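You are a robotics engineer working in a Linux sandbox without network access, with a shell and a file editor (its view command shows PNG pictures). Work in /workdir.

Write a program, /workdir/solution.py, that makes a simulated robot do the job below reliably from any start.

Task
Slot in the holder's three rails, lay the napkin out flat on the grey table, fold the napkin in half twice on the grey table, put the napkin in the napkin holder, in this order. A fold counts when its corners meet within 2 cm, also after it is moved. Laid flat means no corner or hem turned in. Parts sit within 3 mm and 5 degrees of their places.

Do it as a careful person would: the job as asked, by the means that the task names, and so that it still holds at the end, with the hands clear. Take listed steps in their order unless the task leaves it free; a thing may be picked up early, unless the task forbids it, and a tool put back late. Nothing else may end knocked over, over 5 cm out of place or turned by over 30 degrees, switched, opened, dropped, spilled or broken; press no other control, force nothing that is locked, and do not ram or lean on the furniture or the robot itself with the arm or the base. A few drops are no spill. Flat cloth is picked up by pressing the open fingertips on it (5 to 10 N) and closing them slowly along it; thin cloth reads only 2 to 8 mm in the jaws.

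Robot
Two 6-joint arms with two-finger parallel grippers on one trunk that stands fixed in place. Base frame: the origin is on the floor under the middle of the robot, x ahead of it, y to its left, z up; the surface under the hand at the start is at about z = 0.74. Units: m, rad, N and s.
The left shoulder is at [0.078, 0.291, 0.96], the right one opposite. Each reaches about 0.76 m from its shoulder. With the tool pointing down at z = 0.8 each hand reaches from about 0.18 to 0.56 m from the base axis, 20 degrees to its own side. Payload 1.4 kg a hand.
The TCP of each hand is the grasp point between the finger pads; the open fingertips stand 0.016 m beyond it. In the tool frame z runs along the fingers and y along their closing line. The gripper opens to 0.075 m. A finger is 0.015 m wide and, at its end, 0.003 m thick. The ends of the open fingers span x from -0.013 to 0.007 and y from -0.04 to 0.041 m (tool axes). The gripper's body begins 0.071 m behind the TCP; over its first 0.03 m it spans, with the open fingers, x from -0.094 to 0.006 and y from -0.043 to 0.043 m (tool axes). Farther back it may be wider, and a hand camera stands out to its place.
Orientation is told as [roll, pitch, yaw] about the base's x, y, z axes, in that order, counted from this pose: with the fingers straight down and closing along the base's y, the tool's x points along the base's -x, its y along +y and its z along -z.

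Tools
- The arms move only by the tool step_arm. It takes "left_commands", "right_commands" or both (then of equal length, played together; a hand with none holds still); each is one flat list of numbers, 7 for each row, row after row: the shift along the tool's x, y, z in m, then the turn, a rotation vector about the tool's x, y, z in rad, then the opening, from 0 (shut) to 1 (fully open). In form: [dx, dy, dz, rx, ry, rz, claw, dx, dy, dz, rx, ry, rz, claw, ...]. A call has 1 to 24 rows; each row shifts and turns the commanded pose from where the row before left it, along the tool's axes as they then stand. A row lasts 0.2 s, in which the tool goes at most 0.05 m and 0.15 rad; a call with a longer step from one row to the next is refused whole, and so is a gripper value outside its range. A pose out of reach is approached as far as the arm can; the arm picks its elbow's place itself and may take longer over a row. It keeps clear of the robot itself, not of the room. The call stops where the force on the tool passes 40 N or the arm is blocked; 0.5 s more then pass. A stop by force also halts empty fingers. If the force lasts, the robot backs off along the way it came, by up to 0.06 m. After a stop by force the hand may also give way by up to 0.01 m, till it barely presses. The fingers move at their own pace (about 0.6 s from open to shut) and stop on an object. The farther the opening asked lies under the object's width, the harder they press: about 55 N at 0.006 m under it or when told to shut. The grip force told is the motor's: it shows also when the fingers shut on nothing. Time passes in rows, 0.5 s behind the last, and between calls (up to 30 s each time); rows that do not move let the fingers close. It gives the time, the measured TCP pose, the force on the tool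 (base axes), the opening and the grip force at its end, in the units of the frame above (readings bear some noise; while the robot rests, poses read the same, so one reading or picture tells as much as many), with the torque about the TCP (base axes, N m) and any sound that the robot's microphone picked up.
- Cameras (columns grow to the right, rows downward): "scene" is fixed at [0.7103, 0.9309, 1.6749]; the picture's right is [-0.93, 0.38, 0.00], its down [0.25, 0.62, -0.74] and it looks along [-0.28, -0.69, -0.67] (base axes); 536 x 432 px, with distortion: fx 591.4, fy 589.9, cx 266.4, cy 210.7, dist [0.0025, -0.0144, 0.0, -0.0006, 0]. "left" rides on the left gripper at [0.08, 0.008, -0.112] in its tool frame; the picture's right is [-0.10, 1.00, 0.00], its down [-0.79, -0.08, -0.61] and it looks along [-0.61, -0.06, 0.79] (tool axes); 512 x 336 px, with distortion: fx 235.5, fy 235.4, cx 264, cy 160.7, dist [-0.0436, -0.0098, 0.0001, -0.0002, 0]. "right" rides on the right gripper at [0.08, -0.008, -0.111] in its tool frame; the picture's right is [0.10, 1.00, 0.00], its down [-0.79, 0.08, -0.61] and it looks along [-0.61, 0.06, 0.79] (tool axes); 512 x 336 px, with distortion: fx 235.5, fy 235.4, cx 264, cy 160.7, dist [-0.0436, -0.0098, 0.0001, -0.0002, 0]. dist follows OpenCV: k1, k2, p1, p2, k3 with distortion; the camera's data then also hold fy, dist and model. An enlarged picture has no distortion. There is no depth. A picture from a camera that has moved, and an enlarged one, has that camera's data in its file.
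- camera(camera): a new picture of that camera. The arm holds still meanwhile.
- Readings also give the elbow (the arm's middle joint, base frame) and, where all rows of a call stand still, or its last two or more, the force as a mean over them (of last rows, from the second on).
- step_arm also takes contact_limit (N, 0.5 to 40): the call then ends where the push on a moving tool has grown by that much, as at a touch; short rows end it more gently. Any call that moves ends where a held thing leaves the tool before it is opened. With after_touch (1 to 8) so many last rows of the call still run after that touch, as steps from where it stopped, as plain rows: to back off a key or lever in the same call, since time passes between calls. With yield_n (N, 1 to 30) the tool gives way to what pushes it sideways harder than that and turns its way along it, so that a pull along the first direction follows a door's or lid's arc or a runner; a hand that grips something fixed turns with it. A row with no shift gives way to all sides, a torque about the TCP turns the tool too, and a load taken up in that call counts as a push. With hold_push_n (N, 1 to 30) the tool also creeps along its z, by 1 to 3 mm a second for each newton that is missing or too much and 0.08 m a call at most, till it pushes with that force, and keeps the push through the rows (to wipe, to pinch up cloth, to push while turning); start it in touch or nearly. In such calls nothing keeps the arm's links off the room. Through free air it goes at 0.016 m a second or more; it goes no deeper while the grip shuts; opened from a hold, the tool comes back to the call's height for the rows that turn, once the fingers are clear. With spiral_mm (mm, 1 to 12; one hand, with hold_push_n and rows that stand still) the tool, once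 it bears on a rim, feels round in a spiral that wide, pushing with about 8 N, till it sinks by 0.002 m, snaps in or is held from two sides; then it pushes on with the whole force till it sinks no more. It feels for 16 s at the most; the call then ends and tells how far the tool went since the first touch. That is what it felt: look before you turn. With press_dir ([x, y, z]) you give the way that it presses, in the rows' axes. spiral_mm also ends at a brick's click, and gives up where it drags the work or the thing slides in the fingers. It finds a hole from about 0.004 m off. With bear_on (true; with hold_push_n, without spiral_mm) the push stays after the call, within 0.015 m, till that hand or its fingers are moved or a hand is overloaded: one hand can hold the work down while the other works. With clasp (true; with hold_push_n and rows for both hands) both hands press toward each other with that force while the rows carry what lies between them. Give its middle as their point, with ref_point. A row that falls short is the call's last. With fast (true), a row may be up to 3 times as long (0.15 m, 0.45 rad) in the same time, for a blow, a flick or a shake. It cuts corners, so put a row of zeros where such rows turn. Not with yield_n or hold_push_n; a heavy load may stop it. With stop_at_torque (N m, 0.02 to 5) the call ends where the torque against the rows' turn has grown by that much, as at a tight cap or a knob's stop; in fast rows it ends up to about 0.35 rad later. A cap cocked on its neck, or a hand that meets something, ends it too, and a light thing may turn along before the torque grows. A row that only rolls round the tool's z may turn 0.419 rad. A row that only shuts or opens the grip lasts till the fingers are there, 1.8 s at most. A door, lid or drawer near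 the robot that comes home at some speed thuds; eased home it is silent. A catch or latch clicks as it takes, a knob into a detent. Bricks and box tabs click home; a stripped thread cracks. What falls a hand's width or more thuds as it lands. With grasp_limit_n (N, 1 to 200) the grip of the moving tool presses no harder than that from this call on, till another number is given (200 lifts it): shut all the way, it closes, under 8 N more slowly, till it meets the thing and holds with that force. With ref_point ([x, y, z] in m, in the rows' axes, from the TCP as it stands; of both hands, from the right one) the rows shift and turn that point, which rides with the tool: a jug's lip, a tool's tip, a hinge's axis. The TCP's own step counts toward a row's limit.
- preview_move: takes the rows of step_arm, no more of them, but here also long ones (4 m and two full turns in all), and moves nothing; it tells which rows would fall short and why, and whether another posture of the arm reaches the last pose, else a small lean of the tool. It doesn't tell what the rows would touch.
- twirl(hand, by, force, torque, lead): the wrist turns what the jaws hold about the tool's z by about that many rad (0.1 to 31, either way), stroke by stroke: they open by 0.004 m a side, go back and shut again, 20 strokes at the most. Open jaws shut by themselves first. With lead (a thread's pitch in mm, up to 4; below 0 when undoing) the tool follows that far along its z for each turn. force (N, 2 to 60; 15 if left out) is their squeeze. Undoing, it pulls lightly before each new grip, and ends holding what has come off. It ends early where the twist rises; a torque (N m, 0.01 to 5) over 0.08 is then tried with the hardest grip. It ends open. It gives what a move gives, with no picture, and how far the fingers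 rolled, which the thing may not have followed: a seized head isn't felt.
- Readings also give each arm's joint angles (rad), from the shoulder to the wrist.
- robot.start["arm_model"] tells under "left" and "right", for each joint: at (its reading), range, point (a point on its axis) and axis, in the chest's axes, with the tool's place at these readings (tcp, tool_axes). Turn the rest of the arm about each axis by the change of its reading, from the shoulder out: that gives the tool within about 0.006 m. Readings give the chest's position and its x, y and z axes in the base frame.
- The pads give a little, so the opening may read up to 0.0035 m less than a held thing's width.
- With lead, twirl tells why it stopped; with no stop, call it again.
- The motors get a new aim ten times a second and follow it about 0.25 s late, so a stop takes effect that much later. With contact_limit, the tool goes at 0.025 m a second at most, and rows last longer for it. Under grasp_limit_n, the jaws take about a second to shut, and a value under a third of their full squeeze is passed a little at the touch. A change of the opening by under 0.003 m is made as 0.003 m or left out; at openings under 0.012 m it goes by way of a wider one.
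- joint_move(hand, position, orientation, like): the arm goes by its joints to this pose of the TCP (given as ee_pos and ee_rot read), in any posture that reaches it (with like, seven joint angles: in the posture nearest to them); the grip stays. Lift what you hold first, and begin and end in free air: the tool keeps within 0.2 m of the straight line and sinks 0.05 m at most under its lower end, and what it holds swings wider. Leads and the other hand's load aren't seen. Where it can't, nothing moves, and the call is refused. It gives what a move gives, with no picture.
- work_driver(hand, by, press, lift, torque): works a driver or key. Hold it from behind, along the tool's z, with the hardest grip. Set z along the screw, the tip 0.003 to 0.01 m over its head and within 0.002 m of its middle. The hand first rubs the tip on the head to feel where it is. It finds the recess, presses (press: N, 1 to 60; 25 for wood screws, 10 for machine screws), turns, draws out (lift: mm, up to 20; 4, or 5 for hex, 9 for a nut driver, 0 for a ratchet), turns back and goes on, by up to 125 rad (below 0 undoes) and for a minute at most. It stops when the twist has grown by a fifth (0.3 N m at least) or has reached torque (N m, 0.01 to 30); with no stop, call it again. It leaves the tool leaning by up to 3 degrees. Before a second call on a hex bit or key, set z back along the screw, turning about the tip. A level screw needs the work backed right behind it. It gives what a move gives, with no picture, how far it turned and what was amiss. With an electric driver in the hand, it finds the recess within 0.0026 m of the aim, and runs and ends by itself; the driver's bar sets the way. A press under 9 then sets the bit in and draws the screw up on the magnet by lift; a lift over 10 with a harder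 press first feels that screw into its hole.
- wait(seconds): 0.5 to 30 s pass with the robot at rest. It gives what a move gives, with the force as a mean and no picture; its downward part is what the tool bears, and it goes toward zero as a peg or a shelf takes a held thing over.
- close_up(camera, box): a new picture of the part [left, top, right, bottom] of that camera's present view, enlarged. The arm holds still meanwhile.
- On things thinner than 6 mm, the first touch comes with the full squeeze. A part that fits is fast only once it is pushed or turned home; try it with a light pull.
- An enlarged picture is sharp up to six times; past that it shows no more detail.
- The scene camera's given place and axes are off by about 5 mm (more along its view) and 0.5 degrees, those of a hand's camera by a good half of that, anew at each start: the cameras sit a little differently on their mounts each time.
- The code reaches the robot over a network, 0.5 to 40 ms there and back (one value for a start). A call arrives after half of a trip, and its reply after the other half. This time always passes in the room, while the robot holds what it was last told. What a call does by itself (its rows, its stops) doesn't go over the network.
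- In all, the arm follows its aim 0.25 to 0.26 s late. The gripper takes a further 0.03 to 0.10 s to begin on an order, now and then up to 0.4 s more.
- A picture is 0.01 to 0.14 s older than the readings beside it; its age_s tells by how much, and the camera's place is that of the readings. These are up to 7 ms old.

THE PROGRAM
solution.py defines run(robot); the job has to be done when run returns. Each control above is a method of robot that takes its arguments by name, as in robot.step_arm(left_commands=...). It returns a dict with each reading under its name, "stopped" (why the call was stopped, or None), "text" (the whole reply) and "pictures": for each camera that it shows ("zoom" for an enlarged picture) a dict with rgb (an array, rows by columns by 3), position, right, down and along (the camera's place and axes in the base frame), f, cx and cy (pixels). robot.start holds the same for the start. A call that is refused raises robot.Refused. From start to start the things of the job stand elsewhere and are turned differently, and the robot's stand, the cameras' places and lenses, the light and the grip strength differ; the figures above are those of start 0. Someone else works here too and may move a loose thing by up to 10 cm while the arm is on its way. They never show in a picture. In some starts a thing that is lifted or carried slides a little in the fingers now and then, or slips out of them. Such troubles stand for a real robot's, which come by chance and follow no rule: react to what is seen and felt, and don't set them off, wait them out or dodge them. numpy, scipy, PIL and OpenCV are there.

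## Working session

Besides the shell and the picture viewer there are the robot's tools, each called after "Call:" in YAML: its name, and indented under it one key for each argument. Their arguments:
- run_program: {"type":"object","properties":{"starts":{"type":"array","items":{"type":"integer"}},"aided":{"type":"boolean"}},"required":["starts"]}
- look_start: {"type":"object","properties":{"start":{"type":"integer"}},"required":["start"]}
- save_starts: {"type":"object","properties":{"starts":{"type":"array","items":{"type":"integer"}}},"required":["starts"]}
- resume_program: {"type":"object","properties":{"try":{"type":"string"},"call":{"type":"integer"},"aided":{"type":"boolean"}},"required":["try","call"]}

Start 0 reads:
time_s: 0.0
left_ee_pos: [0.2923, 0.1578, 0.9791]
left_ee_rot: [-0.008, 0.004, -0.009]
left_wrist_force: [-0.6, 0.0, -0.2]
left_torque: [0.02, 0.01, 0.02]
left_gripper_width: 0.075
left_gripper_force: 0.0
left_joint angles: [0.473, 0.147, 0.0, 1.672, 1.323, 1.562, 0.464]
left_elbow: [0.112, 0.273, 1.2211]
right_ee_pos: [0.2676, -0.0439, 0.9545]
right_ee_rot: [-0.002, -0.003, 0.018]
right_wrist_force: [-0.3, 0.0, -0.5]
right_torque: [-0.01, -0.02, 0.0]
right_gripper_width: 0.075
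right_gripper_force: 0.0
right_joint angles: [0.798, 0.339, 0.0, 1.529, 1.274, 1.574, 0.78]
right_elbow: [0.1349, -0.2231, 1.209]
chest position: [0.0, 0.0001, 0.9601]
chest axes: [[1.0, 0.0, 0.0], [0.0, 1.0, 0.0], [0.0, 0.0, 1.0]]
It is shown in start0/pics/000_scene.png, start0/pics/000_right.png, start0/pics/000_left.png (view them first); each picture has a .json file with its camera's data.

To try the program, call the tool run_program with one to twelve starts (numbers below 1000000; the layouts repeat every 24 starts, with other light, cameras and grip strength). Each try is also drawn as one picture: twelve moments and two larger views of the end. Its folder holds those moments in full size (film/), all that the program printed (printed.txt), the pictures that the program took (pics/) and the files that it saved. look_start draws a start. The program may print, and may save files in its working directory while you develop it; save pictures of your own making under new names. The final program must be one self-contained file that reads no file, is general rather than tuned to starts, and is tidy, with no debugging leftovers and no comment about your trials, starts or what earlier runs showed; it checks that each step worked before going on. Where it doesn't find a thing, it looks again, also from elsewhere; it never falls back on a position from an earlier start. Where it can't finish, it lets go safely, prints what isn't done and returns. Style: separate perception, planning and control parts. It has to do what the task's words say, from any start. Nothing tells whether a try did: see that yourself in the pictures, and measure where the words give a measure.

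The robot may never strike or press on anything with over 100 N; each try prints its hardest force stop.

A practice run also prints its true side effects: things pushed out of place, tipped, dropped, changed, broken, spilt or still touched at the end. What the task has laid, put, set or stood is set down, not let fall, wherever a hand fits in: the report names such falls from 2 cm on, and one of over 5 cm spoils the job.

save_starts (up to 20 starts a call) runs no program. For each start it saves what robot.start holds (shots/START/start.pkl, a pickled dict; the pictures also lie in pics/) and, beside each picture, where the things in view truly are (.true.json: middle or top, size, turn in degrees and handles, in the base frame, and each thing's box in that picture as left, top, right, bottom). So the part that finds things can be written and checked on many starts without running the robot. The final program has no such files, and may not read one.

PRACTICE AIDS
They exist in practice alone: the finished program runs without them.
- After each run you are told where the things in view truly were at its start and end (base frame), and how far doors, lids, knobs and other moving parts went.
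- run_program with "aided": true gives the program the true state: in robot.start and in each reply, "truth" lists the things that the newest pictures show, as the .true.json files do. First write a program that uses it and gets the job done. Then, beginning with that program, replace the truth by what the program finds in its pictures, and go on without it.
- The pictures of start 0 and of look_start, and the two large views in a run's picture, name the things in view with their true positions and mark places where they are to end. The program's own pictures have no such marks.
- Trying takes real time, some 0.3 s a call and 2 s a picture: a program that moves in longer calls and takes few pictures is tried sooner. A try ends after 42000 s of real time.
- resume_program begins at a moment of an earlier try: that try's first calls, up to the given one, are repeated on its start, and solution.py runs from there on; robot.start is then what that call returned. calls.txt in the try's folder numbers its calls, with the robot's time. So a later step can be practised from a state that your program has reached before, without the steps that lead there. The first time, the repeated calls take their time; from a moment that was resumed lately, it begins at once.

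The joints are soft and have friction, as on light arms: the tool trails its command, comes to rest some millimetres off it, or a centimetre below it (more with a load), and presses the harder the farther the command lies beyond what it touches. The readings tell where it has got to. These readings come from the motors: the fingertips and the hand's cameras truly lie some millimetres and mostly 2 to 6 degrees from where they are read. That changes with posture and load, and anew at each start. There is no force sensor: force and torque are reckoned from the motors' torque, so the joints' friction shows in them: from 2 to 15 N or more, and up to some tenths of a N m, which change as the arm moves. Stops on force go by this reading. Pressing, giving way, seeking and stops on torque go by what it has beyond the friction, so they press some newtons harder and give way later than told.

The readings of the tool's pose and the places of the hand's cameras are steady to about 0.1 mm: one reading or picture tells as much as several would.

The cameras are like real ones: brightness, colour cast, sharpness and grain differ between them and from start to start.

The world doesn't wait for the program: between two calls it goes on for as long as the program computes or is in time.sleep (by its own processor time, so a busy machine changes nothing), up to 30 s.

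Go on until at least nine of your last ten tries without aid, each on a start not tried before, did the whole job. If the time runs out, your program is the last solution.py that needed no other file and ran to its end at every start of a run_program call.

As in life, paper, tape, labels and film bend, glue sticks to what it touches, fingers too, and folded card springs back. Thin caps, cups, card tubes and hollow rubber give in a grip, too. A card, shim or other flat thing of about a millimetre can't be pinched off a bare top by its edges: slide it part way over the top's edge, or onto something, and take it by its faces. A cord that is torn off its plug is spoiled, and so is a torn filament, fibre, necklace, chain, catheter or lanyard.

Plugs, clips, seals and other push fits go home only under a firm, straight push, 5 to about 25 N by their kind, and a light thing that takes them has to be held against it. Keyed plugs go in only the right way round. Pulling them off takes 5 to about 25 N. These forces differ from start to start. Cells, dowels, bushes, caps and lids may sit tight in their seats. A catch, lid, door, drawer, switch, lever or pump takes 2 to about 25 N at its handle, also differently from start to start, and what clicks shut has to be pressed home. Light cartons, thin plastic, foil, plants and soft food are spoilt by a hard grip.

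```bash
cd /workdir; ls -laR . | head -50; cat start0/pics/*.json; nproc; free -g; python3 -c "import numpy, scipy, cv2, PIL, sys; print(sys.version, numpy.__version__, scipy.__version__, cv2.__version__, PIL.__version__)"
```

```text
.:
total 16
drwxr-xr-x  4 agent agent 4096 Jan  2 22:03 .
drwxr-xr-x 22 root  root  4096 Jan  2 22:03 ..
drwxr-xr-x  2 agent agent 4096 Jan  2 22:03 pics
drwxr-xr-x  3 agent agent 4096 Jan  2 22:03 start0

./pics:
total 8
drwxr-xr-x 2 agent agent 4096 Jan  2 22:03 .
drwxr-xr-x 4 agent agent 4096 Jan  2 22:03 ..

./start0:
total 12
drwxr-xr-x 3 agent agent 4096 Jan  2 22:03 .
drwxr-xr-x 4 agent agent 4096 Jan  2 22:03 ..
drwxr-xr-x 2 agent agent 4096 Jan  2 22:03 pics

./start0/pics:
total 884
drwxr-xr-x 2 agent agent   4096 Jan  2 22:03 .
drwxr-xr-x 3 agent agent   4096 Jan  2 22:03 ..
-rw-r--r-- 1 agent agent    278 Jan  1  1970 000_left.json
-rw-r--r-- 1 agent agent 283346 Jan  1  1970 000_left.png
-rw-r--r-- 1 agent agent    277 Jan  1  1970 000_right.json
-rw-r--r-- 1 agent agent 204998 Jan  1  1970 000_right.png
-rw-r--r-- 1 agent agent    271 Jan  1  1970 000_scene.json
-rw-r--r-- 1 agent agent 388841 Jan  1  1970 000_scene.png
{"position": [0.2112, 0.1672, 1.091], "right": [0.1052, 0.9945, -0.0092], "down": [0.788, -0.0778, 0.6107], "along": [0.6066, -0.0714, -0.7918], "f": 235.5, "cx": 264.0, "cy": 160.7, "fy": 235.4, "dist": [-0.0436, -0.0098, 0.0001, -0.0002, 0], "model": "radial", "age_s": 0.045}{"position": [0.1882, -0.051, 1.0658], "right": [-0.1153, 0.9933, -0.0037], "down": [0.7824, 0.0931, 0.6157], "along": [0.612, 0.0681, -0.788], "f": 235.5, "cx": 264.0, "cy": 160.7, "fy": 235.4, "dist": [-0.0436, -0.0098, 0.0001, -0.0002, 0], "model": "radial", "age_s": 0.051}{"position": [0.7103, 0.9309, 1.6749], "right": [-0.926, 0.3776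, 0.0], "down": [0.2534, 0.6214, -0.7413], "along": [-0.28, -0.6865, -0.6711], "f": 591.4, "cx": 266.4, "cy": 210.7, "fy": 589.9, "dist": [0.0025, -0.0144, 0.0, -0.0006, 0], "model": "radial", "age_s": 0.045}2
               total        used        free      shared  buff/cache   available
Mem:               3           0           3           0           0           3
Swap:              0           0           0
3.13.15 (main, Aug  5 2026, 12:25:43) [GCC 15.3.0] 2.3.5 1.16.1 4.12.0 12.3.0
```

View /workdir/start0/pics/000_scene.png

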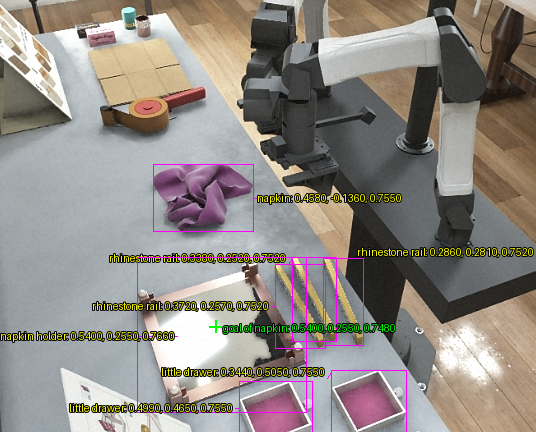

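View /workdir/start0/pics/000_right.png

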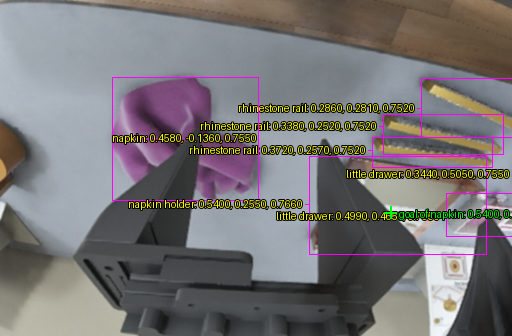

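View /workdir/start0/pics/000_left.png

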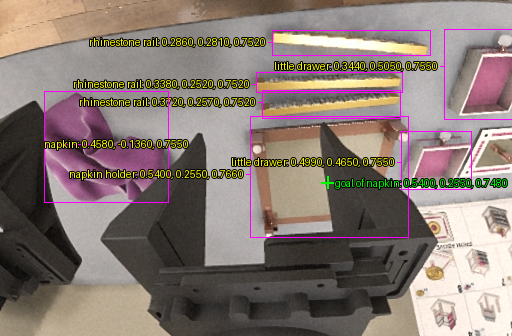

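Call:
save_starts:
  starts: [0,1,2,3,4,5,6,7,8,9,10,11]

```text
shots/0: start.pkl, pics/000_scene.true.json, pics/000_right.true.json, pics/000_left.true.json
shots/1: start.pkl, pics/000_scene.true.json, pics/000_right.true.json, pics/000_left.true.json
shots/2: start.pkl, pics/000_scene.true.json, pics/000_right.true.json, pics/000_left.true.json
shots/3: start.pkl, pics/000_scene.true.json, pics/000_right.true.json, pics/000_left.true.json
shots/4: start.pkl, pics/000_scene.true.json, pics/000_right.true.json, pics/000_left.true.json
shots/5: start.pkl, pics/000_scene.true.json, pics/000_right.true.json, pics/000_left.true.json
shots/6: start.pkl, pics/000_scene.true.json, pics/000_right.true.json, pics/000_left.true.json
shots/7: start.pkl, pics/000_scene.true.json, pics/000_right.true.json, pics/000_left.true.json
shots/8: start.pkl, pics/000_scene.true.json, pics/000_right.true.json, pics/000_left.true.json
shots/9: start.pkl, pics/000_scene.true.json, pics/000_right.true.json, pics/000_left.true.json
shots/10: start.pkl, pics/000_scene.true.json, pics/000_right.true.json, pics/000_left.true.json
shots/11: start.pkl, pics/000_scene.true.json, pics/000_right.true.json, pics/000_left.true.json
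```

```bash
cd /workdir; ls -R shots | head -40
```

```text
shots:
0
1
10
11
2
3
4
5
6
7
8
9

shots/0:
pics
start.pkl

shots/0/pics:
000_left.json
000_left.png
000_left.true.json
000_right.json
000_right.png
000_right.true.json
000_scene.json
000_scene.png
000_scene.true.json

shots/1:
pics
start.pkl

shots/1/pics:
000_left.json
000_left.png
000_left.true.json
000_right.json
000_right.png
000_right.true.json
```

Call:
save_starts:
  starts: [12,13,14,15,16,17,18,19,20,21,22,23]

```text
shots/12: start.pkl, pics/000_scene.true.json, pics/000_right.true.json, pics/000_left.true.json
shots/13: start.pkl, pics/000_scene.true.json, pics/000_right.true.json, pics/000_left.true.json
shots/14: start.pkl, pics/000_scene.true.json, pics/000_right.true.json, pics/000_left.true.json
shots/15: start.pkl, pics/000_scene.true.json, pics/000_right.true.json, pics/000_left.true.json
shots/16: start.pkl, pics/000_scene.true.json, pics/000_right.true.json, pics/000_left.true.json
shots/17: start.pkl, pics/000_scene.true.json, pics/000_right.true.json, pics/000_left.true.json
shots/18: start.pkl, pics/000_scene.true.json, pics/000_right.true.json, pics/000_left.true.json
shots/19: start.pkl, pics/000_scene.true.json, pics/000_right.true.json, pics/000_left.true.json
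shots/20: start.pkl, pics/000_scene.true.json, pics/000_right.true.json, pics/000_left.true.json
shots/21: start.pkl, pics/000_scene.true.json, pics/000_right.true.json, pics/000_left.true.json
shots/22: start.pkl, pics/000_scene.true.json, pics/000_right.true.json, pics/000_left.true.json
shots/23: start.pkl, pics/000_scene.true.json, pics/000_right.true.json, pics/000_left.true.json
```

```bash
cd /workdir; cat shots/0/pics/000_scene.true.json; echo; python3 -c "
import pickle
s=pickle.load(open('shots/0/start.pkl','rb'))
for k,v in s.items():
    if k=='pictures':
        for c,p in v.items(): print(c,{a:(b if a!='rgb' else b.shape) for a,b in p.items()})
    else: print(k,repr(v))
"
```

```text
{"time_s": 0.0, "things": [{"name": "rhinestone rail", "centre": [0.286, 0.281, 0.752], "size": [0.208, 0.012, 0.024], "yaw": -99.0, "tilt": 0, "foot_top_z": [0.74, 0.764], "box": [323, 258, 363, 345]}, {"name": "rhinestone rail", "centre": [0.338, 0.252, 0.752], "size": [0.208, 0.012, 0.024], "yaw": 87.0, "tilt": 0, "foot_top_z": [0.74, 0.764], "box": [292, 257, 336, 341]}, {"name": "rhinestone rail", "centre": [0.372, 0.257, 0.752], "size": [0.208, 0.012, 0.024], "yaw": -89.0, "tilt": 0, "foot_top_z": [0.74, 0.764], "box": [275, 264, 325, 348]}, {"name": "napkin", "centre": [0.458, -0.136, 0.755], "corners": [[0.316, -0.134, 0.741], [0.438, -0.277, 0.743], [0.54, -0.25, 0.748], [0.502, -0.035, 0.764]], "top_z": 0.79, "own_corners": [[0.472, -0.083, 0.741], [0.554, -0.101, 0.756], [0.523, -0.224, 0.741], [0.333, -0.131, 0.741]], "lies_open": 0.37, "box": [153, 164, 253, 231]}, {"name": "grey table", "top": [0.595, -0.02, 0.74], "size": [2.41, 0.69], "yaw": -90.0}, {"name": "napkin holder", "top": [0.54, 0.255, 0.748], "size": [0.208, 0.208], "yaw": -90.0}, {"name": "napkin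 holder", "centre": [0.54, 0.255, 0.766], "size": [0.254, 0.254, 0.052], "yaw": -90.0, "tilt": 0, "foot_top_z": [0.74, 0.792], "box": [137, 257, 306, 412]}, {"name": "little drawer", "centre": [0.344, 0.505, 0.755], "size": [0.088, 0.115, 0.031], "yaw": -90.0, "tilt": 0, "foot_top_z": [0.74, 0.771], "box": [331, 370, 406, 434]}, {"name": "little drawer", "centre": [0.499, 0.465, 0.755], "size": [0.088, 0.115, 0.031], "yaw": -90.0, "tilt": 0, "foot_top_z": [0.74, 0.771], "box": [239, 381, 312, 434]}]}
stopped None
text 'time_s: 0.0\nleft_ee_pos: [0.2923, 0.1578, 0.9791]\nleft_ee_rot: [-0.008, 0.004, -0.009]\nleft_wrist_force: [-0.6, 0.0, -0.2]\nleft_torque: [0.02, 0.01, 0.02]\nleft_gripper_width: 0.075\nleft_gripper_force: 0.0\nleft_joint angles: [0.473, 0.147, 0.0, 1.672, 1.323, 1.562, 0.464]\nleft_elbow: [0.112, 0.273, 1.2211]\nright_ee_pos: [0.2676, -0.0439, 0.9545]\nright_ee_rot: [-0.002, -0.003, 0.018]\nright_wrist_force: [-0.3, 0.0, -0.5]\nright_torque: [-0.01, -0.02, 0.0]\nright_gripper_width: 0.075\nright_gripper_force: 0.0\nright_joint angles: [0.798, 0.339, 0.0, 1.529, 1.274, 1.574, 0.78]\nright_elbow: [0.1349, -0.2231, 1.209]\nchest position: [0.0, 0.0001, 0.9601]\nchest axes: [[1.0, 0.0, 0.0], [0.0, 1.0, 0.0], [0.0, 0.0, 1.0]]'
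time_s 0.0
left_ee_pos [0.2923, 0.1578, 0.9791]
left_ee_rot [-0.008, 0.004, -0.009]
left_wrist_force [-0.6, 0.0, -0.2]
left_torque [0.02, 0.01, 0.02]
left_gripper_width 0.075
left_gripper_force 0.0
left_joint angles [0.473, 0.147, 0.0, 1.672, 1.323, 1.562, 0.464]
left_elbow [0.112, 0.273, 1.2211]
right_ee_pos [0.2676, -0.0439, 0.9545]
right_ee_rot [-0.002, -0.003, 0.018]
right_wrist_force [-0.3, 0.0, -0.5]
right_torque [-0.01, -0.02, 0.0]
right_gripper_width 0.075
right_gripper_force 0.0
right_joint angles [0.798, 0.339, 0.0, 1.529, 1.274, 1.574, 0.78]
right_elbow [0.1349, -0.2231, 1.209]
chest position [0.0, 0.0001, 0.9601]
chest axes [[1.0, 0.0, 0.0], [0.0, 1.0, 0.0], [0.0, 0.0, 1.0]]
scene {'position': array([0.7103, 0.9309, 1.6749]), 'right': array([-0.926 ,  0.3776,  0.    ]), 'down': array([ 0.2534,  0.6214, -0.7413]), 'along': array([-0.28  , -0.6865, -0.6711]), 'f': 591.4, 'cx': 266.4, 'cy': 210.7, 'fy': 589.9, 'dist': array([ 0.0025, -0.0144,  0.    , -0.0006,  0.    ]), 'model': 'radial', 'age_s': 0.045, 'rgb': (432, 536, 3)}
right {'position': array([ 0.1882, -0.051 ,  1.0658]), 'right': array([-0.1153,  0.9933, -0.0037]), 'down': array([0.7824, 0.0931, 0.6157]), 'along': array([ 0.612 ,  0.0681, -0.788 ]), 'f': 235.5, 'cx': 264.0, 'cy': 160.7, 'fy': 235.4, 'dist': array([-0.0436, -0.0098,  0.0001, -0.0002,  0.    ]), 'model': 'radial', 'age_s': 0.051, 'rgb': (336, 512, 3)}
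left {'position': array([0.2112, 0.1672, 1.091 ]), 'right': array([ 0.1052,  0.9945, -0.0092]), 'down': array([ 0.788 , -0.0778,  0.6107]), 'along': array([ 0.6066, -0.0714, -0.7918]), 'f': 235.5, 'cx': 264.0, 'cy': 160.7, 'fy': 235.4, 'dist': array([-0.0436, -0.0098,  0.0001, -0.0002,  0.    ]), 'model': 'radial', 'age_s': 0.045, 'rgb': (336, 512, 3)}
arm_model {'left': {'at': [0.47211, 0.14678, 0.0, 1.6722, 1.32244, 1.56207, 0.46373], 'range': [[-2.58309, 3.01942], [-1.53589, 2.05949], [0.0, 0.0], [0.03491, 3.05433], [-1.53589, 1.53589], [0.03491, 3.10669], [-2.05949, 2.05949]], 'point': [[0.06, 0.3, -0.0409], [0.0778, 0.2909, 0.0], [0.0778, 0.2909, 0.0], [0.1122, 0.2733, 0.2612], [0.3368, 0.1586, 0.2591], [0.372, 0.1407, 0.1851], [0.3367, 0.1584, 0.1498]], 'axis': [[0.0, 0.0, -1.0], [0.4548, 0.8906, 0.0], [0.0, 0.0, 0.0], [0.4548, 0.8906, 0.0], [0.4548, 0.8906, 0.0], [0.8906, -0.4548, 0.0002], [0.0038, 0.0079, 1.0]], 'slides': [False, False, False, False, False, False, False], 'tcp': [0.2922, 0.1577, 0.019], 'tool_axes': [[-1.0, 0.0084, 0.0038], [0.0084, 0.9999, -0.0079], [-0.0038, -0.0079, -1.0]]}, 'right': {'at': [0.79779, 0.33772, 0.0, 1.52943, 1.27322, 1.57481, 0.78069], 'range': [[-2.58309, 3.01942], [-1.53589, 2.05949], [0.0, 0.0], [0.03491, 3.05433], [-1.53589, 1.53589], [0.03491, 3.10669], [-2.05949, 2.05949]], 'point': [[0.06, -0.3, -0.0409], [0.0739, -0.2857, 0.0], [0.0739, -0.2857, 0.0], [0.135, -0.223, 0.2491], [0.3109, -0.0428, 0.2349], [0.3385, -0.0144, 0.161], [0.3111, -0.0428, 0.1256]], 'axis': [[0.0, 0.0, 1.0], [-0.7158, 0.6983, 0.0], [0.0, 0.0, 0.0], [-0.7158, 0.6983, 0.0], [-0.7158, 0.6983, 0.0], [-0.6983, -0.7158, -0.0012], [0.0037, -0.0019, -1.0]], 'slides': [False, False, False, False, False, False, False], 'tcp': [0.2676, -0.0438, -0.0055], 'tool_axes':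 [[-0.9998, -0.0171, -0.0037], [-0.0171, 0.9999, -0.002], [0.0037, -0.0019, -1.0]]}}
```

```bash
cd /workdir; mkdir -p view; python3 -c "
import pickle,json,numpy as np,cv2
ims=[]
for i in range(24):
    s=pickle.load(open(f'shots/{i}/start.pkl','rb'))
    im=s['pictures']['scene']['rgb'].copy()
    cv2.putText(im,str(i),(5,25),0,0.9,(255,0,0),2)
    ims.append(im)
    t=json.load(open(f'shots/{i}/pics/000_scene.true.json'))
    print('---',i, s['pictures']['scene']['position'], s['left_ee_pos'], s['right_ee_pos'], s['chest position'])
    for th in t['things']:
        if th['name']=='napkin': print('  napkin',th['centre'],th['lies_open'],th['top_z'])
        else: print('  ',th['name'],th.get('centre',th.get('top')),th['size'],th['yaw'])
for k in range(4):
    g=np.vstack([np.hstack(ims[k*6+r*3:k*6+r*3+3]) for r in range(2)])
    cv2.imwrite(f'view/scenes{k}.png',g[...,::-1])
"
```

```text
--- 0 [0.7103 0.9309 1.6749] [0.2923, 0.1578, 0.9791] [0.2676, -0.0439, 0.9545] [0.0, 0.0001, 0.9601]
   rhinestone rail [0.286, 0.281, 0.752] [0.208, 0.012, 0.024] -99.0
   rhinestone rail [0.338, 0.252, 0.752] [0.208, 0.012, 0.024] 87.0
   rhinestone rail [0.372, 0.257, 0.752] [0.208, 0.012, 0.024] -89.0
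  napkin [0.458, -0.136, 0.755] 0.37 0.79
   grey table [0.595, -0.02, 0.74] [2.41, 0.69] -90.0
   napkin holder [0.54, 0.255, 0.748] [0.208, 0.208] -90.0
   napkin holder [0.54, 0.255, 0.766] [0.254, 0.254, 0.052] -90.0
   little drawer [0.344, 0.505, 0.755] [0.088, 0.115, 0.031] -90.0
   little drawer [0.499, 0.465, 0.755] [0.088, 0.115, 0.031] -90.0
--- 1 [0.5531 0.6862 1.5525] [0.3103, 0.2468, 1.0026] [0.2689, -0.0435, 0.9537] [0.0001, 0.0001, 0.96]
   rhinestone rail [0.287, 0.23, 0.752] [0.208, 0.012, 0.024] -85.0
   rhinestone rail [0.336, 0.361, 0.752] [0.208, 0.012, 0.024] -96.0
   rhinestone rail [0.384, 0.341, 0.752] [0.208, 0.012, 0.024] -88.0
  napkin [0.424, -0.054, 0.756] 0.33 0.794
   grey table [0.595, 0.03, 0.74] [2.41, 0.69] -90.0
   napkin holder [0.54, 0.305, 0.748] [0.208, 0.208] -90.0
   napkin holder [0.54, 0.305, 0.766] [0.254, 0.254, 0.052] -90.0
   little drawer [0.344, 0.555, 0.755] [0.088, 0.115, 0.031] -90.0
   little drawer [0.499, 0.515, 0.755] [0.088, 0.115, 0.031] -90.0
--- 2 [0.5115 0.6378 1.6304] [0.2484, 0.4787, 0.9918] [0.313, -0.1137, 0.9544] [0.0, 0.0, 0.96]
   rhinestone rail [0.293, 0.263, 0.752] [0.208, 0.012, 0.024] -86.0
   rhinestone rail [0.34, 0.225, 0.752] [0.208, 0.012, 0.024] -86.0
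   rhinestone rail [0.379, 0.228, 0.752] [0.208, 0.012, 0.024] -91.0
  napkin [0.462, -0.142, 0.756] 0.32 0.797
   grey table [0.595, -0.07, 0.74] [2.41, 0.69] -90.0
   napkin holder [0.54, 0.205, 0.748] [0.208, 0.208] -90.0
   little drawer [0.344, 0.455, 0.755] [0.088, 0.115, 0.031] -90.0
   little drawer [0.344, 0.58, 0.755] [0.088, 0.115, 0.031] -90.0
   little drawer [0.499, 0.415, 0.755] [0.088, 0.115, 0.031] -90.0
   chest top [0.505, 0.558, 0.755] [0.132, 0.112, 0.031] -90.0
   chest base [0.495, 0.73, 0.812] [0.146, 0.126, 0.145] -90.0
   pearl cap [0.305, 0.83, 0.753] [0.018, 0.018, 0.027] -90.0
   pearl cap [0.355, 0.83, 0.753] [0.018, 0.018, 0.027] -90.0
   napkin holder [0.54, 0.205, 0.766] [0.254, 0.254, 0.052] -90.0
--- 3 [ 0.7262 -0.4472  1.4268] [0.331, 0.2925, 0.9535] [0.2676, -0.0222, 0.9552] [-0.0001, -0.0, 0.96]
   rhinestone rail [0.255, 0.262, 0.752] [0.208, 0.012, 0.024] -94.0
   rhinestone rail [0.207, 0.322, 0.752] [0.208, 0.012, 0.024] 90.0
   rhinestone rail [0.297, 0.345, 0.752] [0.208, 0.012, 0.024] 89.0
  napkin [0.425, -0.049, 0.754] 0.36 0.789
   grey table [0.545, 0.03, 0.74] [2.41, 0.69] -90.0
   napkin holder [0.49, 0.305, 0.748] [0.208, 0.208] -90.0
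   napkin holder [0.49, 0.305, 0.766] [0.254, 0.254, 0.052] -90.0
   little drawer [0.449, 0.515, 0.755] [0.088, 0.115, 0.031] -90.0
   little drawer [0.294, 0.555, 0.755] [0.088, 0.115, 0.031] -90.0
   little drawer [0.294, 0.68, 0.755] [0.088, 0.115, 0.031] -90.0
   chest top [0.455, 0.658, 0.755] [0.132, 0.112, 0.031] -90.0
--- 4 [ 0.7307 -0.6227  1.3696] [0.296, 0.1529, 0.9952] [0.2588, -0.0759, 0.98] [-0.0, 0.0001, 0.9602]
   rhinestone rail [0.3, 0.164, 0.752] [0.208, 0.012, 0.024] -93.0
   rhinestone rail [0.338, 0.188, 0.752] [0.208, 0.012, 0.024] -92.0
   rhinestone rail [0.381, 0.176, 0.752] [0.208, 0.012, 0.024] -94.0
  napkin [0.415, -0.202, 0.757] 0.3 0.807
   grey table [0.595, -0.07, 0.74] [2.41, 0.69] -90.0
   napkin holder [0.54, 0.205, 0.748] [0.208, 0.208] -90.0
   napkin holder [0.54, 0.205, 0.766] [0.254, 0.254, 0.052] -90.0
   little drawer [0.344, 0.455, 0.755] [0.088, 0.115, 0.031] -90.0
   little drawer [0.499, 0.415, 0.755] [0.088, 0.115, 0.031] -90.0
--- 5 [ 0.8251 -0.3163  1.5596] [0.2945, 0.1601, 1.008] [0.3023, -0.1345, 0.9881] [-0.0, -0.0001, 0.9601]
   rhinestone rail [0.275, 0.223, 0.752] [0.208, 0.012, 0.024] -90.0
   rhinestone rail [0.333, 0.14, 0.752] [0.208, 0.012, 0.024] -84.0
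   rhinestone rail [0.389, 0.204, 0.752] [0.208, 0.012, 0.024] -89.0
  napkin [0.512, -0.21, 0.759] 0.3 0.808
   grey table [0.595, -0.07, 0.74] [2.41, 0.69] -90.0
   napkin holder [0.54, 0.205, 0.748] [0.208, 0.208] -90.0
   napkin holder [0.54, 0.205, 0.766] [0.254, 0.254, 0.052] -90.0
   little drawer [0.344, 0.455, 0.755] [0.088, 0.115, 0.031] -90.0
   little drawer [0.499, 0.415, 0.755] [0.088, 0.115, 0.031] -90.0
--- 6 [ 0.7152 -0.7063  1.3695] [0.3178, 0.0932, 0.9769] [0.2964, -0.151, 0.9959] [-0.0, 0.0001, 0.9601]
   rhinestone rail [0.229, 0.191, 0.752] [0.208, 0.012, 0.024] 97.0
   rhinestone rail [0.286, 0.133, 0.752] [0.208, 0.012, 0.024] -93.0
   rhinestone rail [0.339, 0.021, 0.752] [0.208, 0.012, 0.024] -90.0
  napkin [0.435, -0.24, 0.757] 0.32 0.804
   grey table [0.545, -0.17, 0.74] [2.41, 0.69] -90.0
   napkin holder [0.49, 0.105, 0.748] [0.208, 0.208] -90.0
   napkin holder [0.49, 0.105, 0.766] [0.254, 0.254, 0.052] -90.0
   little drawer [0.449, 0.315, 0.755] [0.088, 0.115, 0.031] -90.0
   little drawer [0.294, 0.355, 0.755] [0.088, 0.115, 0.031] -90.0
   little drawer [0.294, 0.48, 0.755] [0.088, 0.115, 0.031] -90.0
--- 7 [0.5238 0.8248 1.7395] [0.3402, 0.2029, 0.9551] [0.356, -0.1678, 0.9546] [-0.0, 0.0001, 0.96]
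   rhinestone rail [0.203, 0.166, 0.752] [0.208, 0.012, 0.024] -91.0
   rhinestone rail [0.236, 0.188, 0.752] [0.208, 0.012, 0.024] -92.0
   rhinestone rail [0.274, 0.16, 0.752] [0.208, 0.012, 0.024] -93.0
  napkin [0.356, -0.144, 0.757] 0.34 0.8
   grey table [0.495, -0.07, 0.74] [2.41, 0.69] -90.0
   napkin holder [0.44, 0.205, 0.748] [0.208, 0.208] -90.0
   napkin holder [0.44, 0.205, 0.766] [0.254, 0.254, 0.052] -90.0
   little drawer [0.399, 0.415, 0.755] [0.088, 0.115, 0.031] -90.0
   little drawer [0.244, 0.455, 0.755] [0.088, 0.115, 0.031] -90.0
   chest top [0.405, 0.558, 0.755] [0.132, 0.112, 0.031] -90.0
   red tape gun [0.349, -0.576, 0.769] [0.307, 0.125, 0.058] 10.0
   little drawer [0.244, 0.58, 0.755] [0.088, 0.115, 0.031] -90.0
--- 8 [0.6765 0.2867 1.6016] [0.3083, 0.1225, 0.9546] [0.342, -0.1942, 0.9544] [0.0001, 0.0001, 0.9599]
   rhinestone rail [0.228, 0.154, 0.752] [0.208, 0.012, 0.024] -89.0
   rhinestone rail [0.267, 0.079, 0.752] [0.208, 0.012, 0.024] -87.0
   rhinestone rail [0.306, 0.007, 0.752] [0.208, 0.012, 0.024] -88.0
  napkin [0.447, -0.193, 0.756] 0.33 0.807
   grey table [0.545, -0.12, 0.74] [2.41, 0.69] -90.0
   napkin holder [0.49, 0.155, 0.748] [0.208, 0.208] -90.0
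   napkin holder [0.49, 0.155, 0.766] [0.254, 0.254, 0.052] -90.0
   little drawer [0.294, 0.405, 0.755] [0.088, 0.115, 0.031] -90.0
   little drawer [0.449, 0.365, 0.755] [0.088, 0.115, 0.031] -90.0
--- 9 [0.4782 0.6536 1.4461] [0.294, 0.16, 1.0229] [0.299, -0.145, 1.008] [0.0003, -0.0001, 0.96]
   rhinestone rail [0.286, 0.138, 0.752] [0.208, 0.012, 0.024] 85.0
   rhinestone rail [0.339, 0.204, 0.752] [0.208, 0.012, 0.024] -90.0
   rhinestone rail [0.379, 0.207, 0.752] [0.208, 0.012, 0.024] -93.0
  napkin [0.431, -0.233, 0.756] 0.35 0.794
   grey table [0.595, -0.07, 0.74] [2.41, 0.69] -90.0
   napkin holder [0.54, 0.205, 0.748] [0.208, 0.208] -90.0
   napkin holder [0.54, 0.205, 0.766] [0.254, 0.254, 0.052] -90.0
   little drawer [0.344, 0.455, 0.755] [0.088, 0.115, 0.031] -90.0
   little drawer [0.499, 0.415, 0.755] [0.088, 0.115, 0.031] -90.0
--- 10 [ 0.7271 -0.3752  1.5493] [0.26, 0.0804, 0.994] [0.2852, -0.1721, 1.0] [-0.0002, -0.0001, 0.96]
   rhinestone rail [0.191, 0.121, 0.752] [0.208, 0.012, 0.024] -86.0
   rhinestone rail [0.231, 0.157, 0.752] [0.208, 0.012, 0.024] -89.0
   rhinestone rail [0.271, 0.047, 0.752] [0.208, 0.012, 0.024] -91.0
  napkin [0.432, -0.236, 0.757] 0.33 0.794
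   grey table [0.495, -0.12, 0.74] [2.41, 0.69] -90.0
   napkin holder [0.44, 0.155, 0.748] [0.208, 0.208] -90.0
   napkin holder [0.44, 0.155, 0.766] [0.254, 0.254, 0.052] -90.0
   little drawer [0.399, 0.365, 0.755] [0.088, 0.115, 0.031] -90.0
   little drawer [0.244, 0.405, 0.755] [0.088, 0.115, 0.031] -90.0
--- 11 [ 0.7859 -0.8668  1.5812] [0.2292, 0.4989, 0.9964] [0.2687, -0.0448, 0.9995] [0.0, -0.0, 0.9599]
   rhinestone rail [0.286, 0.272, 0.752] [0.208, 0.012, 0.024] -87.0
   rhinestone rail [0.337, 0.311, 0.752] [0.208, 0.012, 0.024] -88.0
   rhinestone rail [0.38, 0.295, 0.752] [0.208, 0.012, 0.024] -88.0
  napkin [0.44, -0.113, 0.756] 0.27 0.804
   grey table [0.595, -0.02, 0.74] [2.41, 0.69] -90.0
   napkin holder [0.54, 0.255, 0.748] [0.208, 0.208] -90.0
   little drawer [0.344, 0.505, 0.755] [0.088, 0.115, 0.031] -90.0
   little drawer [0.344, 0.63, 0.755] [0.088, 0.115, 0.031] -90.0
   little drawer [0.499, 0.465, 0.755] [0.088, 0.115, 0.031] -90.0
   chest top [0.505, 0.608, 0.755] [0.132, 0.112, 0.031] -90.0
--- 12 [ 0.6315 -0.611   1.3954] [0.3209, 0.2321, 0.9533] [0.3134, -0.1121, 0.9786] [-0.0001, 0.0001, 0.96]
   rhinestone rail [0.295, 0.217, 0.752] [0.208, 0.012, 0.024] -94.0
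   rhinestone rail [0.351, 0.216, 0.752] [0.208, 0.012, 0.024] -90.0
   rhinestone rail [0.256, 0.222, 0.752] [0.208, 0.012, 0.024] 88.0
  napkin [0.469, -0.187, 0.756] 0.31 0.791
   grey table [0.595, -0.02, 0.74] [2.41, 0.69] -90.0
   napkin holder [0.54, 0.255, 0.748] [0.208, 0.208] -90.0
   napkin holder [0.54, 0.255, 0.766] [0.254, 0.254, 0.052] -90.0
   little drawer [0.344, 0.505, 0.755] [0.088, 0.115, 0.031] -90.0
   little drawer [0.499, 0.465, 0.755] [0.088, 0.115, 0.031] -90.0
   little drawer [0.344, 0.63, 0.755] [0.088, 0.115, 0.031] -90.0
--- 13 [ 0.6967 -0.6858  1.3388] [0.3039, 0.1396, 1.0007] [0.2483, -0.1119, 1.0216] [-0.0001, 0.0001, 0.9599]
   rhinestone rail [0.24, 0.177, 0.752] [0.208, 0.012, 0.024] -90.0
   rhinestone rail [0.28, 0.152, 0.752] [0.208, 0.012, 0.024] -97.0
   rhinestone rail [0.328, 0.134, 0.752] [0.208, 0.012, 0.024] -90.0
  napkin [0.487, -0.246, 0.756] 0.33 0.807
   grey table [0.545, -0.12, 0.74] [2.41, 0.69] -90.0
   napkin holder [0.49, 0.155, 0.748] [0.208, 0.208] -90.0
   napkin holder [0.49, 0.155, 0.766] [0.254, 0.254, 0.052] -90.0
   little drawer [0.294, 0.405, 0.755] [0.088, 0.115, 0.031] -90.0
   little drawer [0.449, 0.365, 0.755] [0.088, 0.115, 0.031] -90.0
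--- 14 [0.7241 0.9685 1.6598] [0.296, 0.2611, 0.9533] [0.2685, -0.0119, 0.9552] [0.0, 0.0, 0.96]
   rhinestone rail [0.247, 0.336, 0.752] [0.208, 0.012, 0.024] -85.0
   rhinestone rail [0.286, 0.304, 0.752] [0.208, 0.012, 0.024] -91.0
   rhinestone rail [0.329, 0.333, 0.752] [0.208, 0.012, 0.024] -96.0
  napkin [0.494, -0.053, 0.756] 0.32 0.798
   grey table [0.545, 0.03, 0.74] [2.41, 0.69] -90.0
   napkin holder [0.49, 0.305, 0.748] [0.208, 0.208] -90.0
   napkin holder [0.49, 0.305, 0.766] [0.254, 0.254, 0.052] -90.0
   little drawer [0.294, 0.555, 0.755] [0.088, 0.115, 0.031] -90.0
   little drawer [0.449, 0.515, 0.755] [0.088, 0.115, 0.031] -90.0
--- 15 [ 0.0857 -0.751   1.3462] [0.3094, 0.1181, 0.9552] [0.3048, -0.1264, 0.9541] [0.0, -0.0001, 0.9599]
   rhinestone rail [0.294, 0.213, 0.752] [0.208, 0.012, 0.024] 87.0
   rhinestone rail [0.337, 0.145, 0.752] [0.208, 0.012, 0.024] -87.0
   rhinestone rail [0.392, 0.243, 0.752] [0.208, 0.012, 0.024] -90.0
  napkin [0.465, -0.202, 0.759] 0.3 0.809
   grey table [0.595, -0.12, 0.74] [2.41, 0.69] -90.0
   napkin holder [0.54, 0.155, 0.748] [0.208, 0.208] -90.0
   napkin holder [0.54, 0.155, 0.766] [0.254, 0.254, 0.052] -90.0
   little drawer [0.344, 0.405, 0.755] [0.088, 0.115, 0.031] -90.0
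   little drawer [0.499, 0.365, 0.755] [0.088, 0.115, 0.031] -90.0
--- 16 [0.7559 0.5542 1.3901] [0.3079, 0.1206, 0.991] [0.306, -0.1285, 0.991] [0.0, 0.0002, 0.9601]
   rhinestone rail [0.233, 0.21, 0.752] [0.208, 0.012, 0.024] -84.0
   rhinestone rail [0.288, 0.223, 0.752] [0.208, 0.012, 0.024] -90.0
   rhinestone rail [0.325, 0.177, 0.752] [0.208, 0.012, 0.024] -93.0
  napkin [0.432, -0.159, 0.753] 0.36 0.786
   grey table [0.545, -0.07, 0.74] [2.41, 0.69] -90.0
   napkin holder [0.49, 0.205, 0.748] [0.208, 0.208] -90.0
   napkin holder [0.49, 0.205, 0.766] [0.254, 0.254, 0.052] -90.0
   little drawer [0.449, 0.415, 0.755] [0.088, 0.115, 0.031] -90.0
   little drawer [0.294, 0.455, 0.755] [0.088, 0.115, 0.031] -90.0
--- 17 [0.776  0.6324 1.4934] [0.2301, 0.4968, 0.9932] [0.2615, -0.0657, 0.998] [-0.0001, 0.0, 0.96]
   rhinestone rail [0.241, 0.255, 0.752] [0.208, 0.012, 0.024] -90.0
   rhinestone rail [0.327, 0.306, 0.752] [0.208, 0.012, 0.024] -88.0
   rhinestone rail [0.209, 0.189, 0.752] [0.208, 0.012, 0.024] -92.0
  napkin [0.368, -0.181, 0.756] 0.35 0.795
   grey table [0.545, -0.02, 0.74] [2.41, 0.69] -90.0
   napkin holder [0.49, 0.255, 0.748] [0.208, 0.208] -90.0
   little drawer [0.294, 0.505, 0.755] [0.088, 0.115, 0.031] -90.0
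   little drawer [0.294, 0.63, 0.755] [0.088, 0.115, 0.031] -90.0
   little drawer [0.449, 0.465, 0.755] [0.088, 0.115, 0.031] -90.0
   chest top [0.455, 0.608, 0.755] [0.132, 0.112, 0.031] -90.0
   chest base [0.445, 0.78, 0.812] [0.146, 0.126, 0.145] -90.0
   napkin holder [0.49, 0.255, 0.766] [0.254, 0.254, 0.052] -90.0
   pearl cap [0.255, 0.88, 0.753] [0.018, 0.018, 0.027] -90.0
--- 18 [ 0.7674 -0.253   1.6313] [0.2929, 0.1593, 1.0224] [0.3043, -0.1301, 0.9542] [0.0, 0.0001, 0.9601]
   rhinestone rail [0.264, 0.147, 0.752] [0.208, 0.012, 0.024] 85.0
   rhinestone rail [0.327, 0.24, 0.752] [0.208, 0.012, 0.024] 79.0
   rhinestone rail [0.381, 0.214, 0.752] [0.208, 0.012, 0.024] -87.0
  napkin [0.459, -0.144, 0.755] 0.37 0.793
   grey table [0.595, -0.07, 0.74] [2.41, 0.69] -90.0
   napkin holder [0.54, 0.205, 0.748] [0.208, 0.208] -90.0
   napkin holder [0.54, 0.205, 0.766] [0.254, 0.254, 0.052] -90.0
   little drawer [0.344, 0.455, 0.755] [0.088, 0.115, 0.031] -90.0
   little drawer [0.499, 0.415, 0.755] [0.088, 0.115, 0.031] -90.0
--- 19 [0.747  0.4876 1.6575] [0.3089, 0.5385, 0.9547] [0.307, -0.1225, 0.9545] [0.0, 0.0001, 0.9598]
   rhinestone rail [0.218, 0.221, 0.752] [0.208, 0.012, 0.024] -90.0
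   rhinestone rail [0.263, 0.183, 0.752] [0.208, 0.012, 0.024] -82.0
   rhinestone rail [0.334, 0.199, 0.752] [0.208, 0.012, 0.024] -92.0
  napkin [0.451, -0.138, 0.757] 0.33 0.802
   grey table [0.545, -0.07, 0.74] [2.41, 0.69] -90.0
   napkin holder [0.49, 0.205, 0.748] [0.208, 0.208] -90.0
   little drawer [0.294, 0.58, 0.755] [0.088, 0.115, 0.031] -90.0
   little drawer [0.294, 0.455, 0.755] [0.088, 0.115, 0.031] -90.0
   chest top [0.455, 0.558, 0.755] [0.132, 0.112, 0.031] -90.0
   little drawer [0.449, 0.415, 0.755] [0.088, 0.115, 0.031] -90.0
   chest base [0.445, 0.73, 0.812] [0.146, 0.126, 0.145] -90.0
   pearl cap [0.305, 0.83, 0.753] [0.018, 0.018, 0.027] -90.0
   grooved post [0.375, 0.855, 0.807] [0.018, 0.018, 0.11] -90.0
   pearl cap [0.255, 0.83, 0.753] [0.018, 0.018, 0.027] -90.0
   pearl cap [0.305, 0.88, 0.753] [0.018, 0.018, 0.027] -90.0
   chest leaflet [0.694, 0.58, 0.873] [0.42, 0.193, 0.265] -90.0
--- 20 [0.7678 0.4057 1.55  ] [0.355, 0.1724, 0.9542] [0.3224, -0.0789, 0.9548] [-0.0001, 0.0001, 0.96]
   rhinestone rail [0.284, 0.218, 0.752] [0.208, 0.012, 0.024] -99.0
   rhinestone rail [0.335, 0.21, 0.752] [0.208, 0.012, 0.024] -90.0
   rhinestone rail [0.379, 0.223, 0.752] [0.208, 0.012, 0.024] -84.0
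  napkin [0.494, -0.183, 0.758] 0.35 0.793
   grey table [0.595, -0.07, 0.74] [2.41, 0.69] -90.0
   napkin holder [0.54, 0.205, 0.748] [0.208, 0.208] -90.0
   napkin holder [0.54, 0.205, 0.766] [0.254, 0.254, 0.052] -90.0
   little drawer [0.344, 0.455, 0.755] [0.088, 0.115, 0.031] -90.0
   little drawer [0.499, 0.415, 0.755] [0.088, 0.115, 0.031] -90.0
--- 21 [0.6415 0.8173 1.8894] [0.2735, 0.4478, 0.9538] [0.3078, -0.1271, 1.0074] [-0.0, -0.0002, 0.9599]
   rhinestone rail [0.302, 0.084, 0.752] [0.208, 0.012, 0.024] 91.0
   rhinestone rail [0.333, 0.155, 0.752] [0.208, 0.012, 0.024] -90.0
   rhinestone rail [0.378, 0.103, 0.752] [0.208, 0.012, 0.024] 93.0
  napkin [0.406, -0.195, 0.757] 0.34 0.8
   grey table [0.595, -0.12, 0.74] [2.41, 0.69] -90.0
   napkin holder [0.54, 0.155, 0.748] [0.208, 0.208] -90.0
   little drawer [0.344, 0.405, 0.755] [0.088, 0.115, 0.031] -90.0
   little drawer [0.344, 0.53, 0.755] [0.088, 0.115, 0.031] -90.0
   chest top [0.505, 0.508, 0.755] [0.132, 0.112, 0.031] -90.0
   little drawer [0.499, 0.365, 0.755] [0.088, 0.115, 0.031] -90.0
   chest base [0.495, 0.68, 0.812] [0.146, 0.126, 0.145] -90.0
   pearl cap [0.305, 0.78, 0.753] [0.018, 0.018, 0.027] -90.0
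   pearl cap [0.355, 0.78, 0.753] [0.018, 0.018, 0.027] -90.0
   grooved post [0.425, 0.805, 0.807] [0.018, 0.018, 0.11] -90.0
   pearl cap [0.305, 0.83, 0.753] [0.018, 0.018, 0.027] -90.0
   pearl cap [0.355, 0.83, 0.753] [0.018, 0.018, 0.027] -90.0
--- 22 [ 0.6682 -0.6399  1.3602] [0.2969, 0.1442, 1.0196] [0.2643, -0.0718, 0.9841] [-0.0001, 0.0001, 0.9601]
   rhinestone rail [0.232, 0.258, 0.752] [0.208, 0.012, 0.024] -93.0
   rhinestone rail [0.279, 0.201, 0.752] [0.208, 0.012, 0.024] -90.0
   rhinestone rail [0.326, 0.16, 0.752] [0.208, 0.012, 0.024] 98.0
  napkin [0.462, -0.172, 0.758] 0.31 0.8
   grey table [0.545, -0.07, 0.74] [2.41, 0.69] -90.0
   napkin holder [0.49, 0.205, 0.748] [0.208, 0.208] -90.0
   napkin holder [0.49, 0.205, 0.766] [0.254, 0.254, 0.052] -90.0
   little drawer [0.294, 0.455, 0.755] [0.088, 0.115, 0.031] -90.0
   little drawer [0.449, 0.415, 0.755] [0.088, 0.115, 0.031] -90.0
--- 23 [0.4582 0.4957 1.5678] [0.2572, 0.0928, 1.0202] [0.354, -0.1713, 0.955] [0.0001, -0.0001, 0.96]
   rhinestone rail [0.249, 0.177, 0.752] [0.208, 0.012, 0.024] 86.0
   rhinestone rail [0.288, 0.175, 0.752] [0.208, 0.012, 0.024] -91.0
   rhinestone rail [0.325, 0.145, 0.752] [0.208, 0.012, 0.024] -92.0
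  napkin [0.444, -0.238, 0.757] 0.31 0.797
   grey table [0.545, -0.12, 0.74] [2.41, 0.69] -90.0
   napkin holder [0.49, 0.155, 0.748] [0.208, 0.208] -90.0
   napkin holder [0.49, 0.155, 0.766] [0.254, 0.254, 0.052] -90.0
   little drawer [0.294, 0.405, 0.755] [0.088, 0.115, 0.031] -90.0
   little drawer [0.449, 0.365, 0.755] [0.088, 0.115, 0.031] -90.0
```

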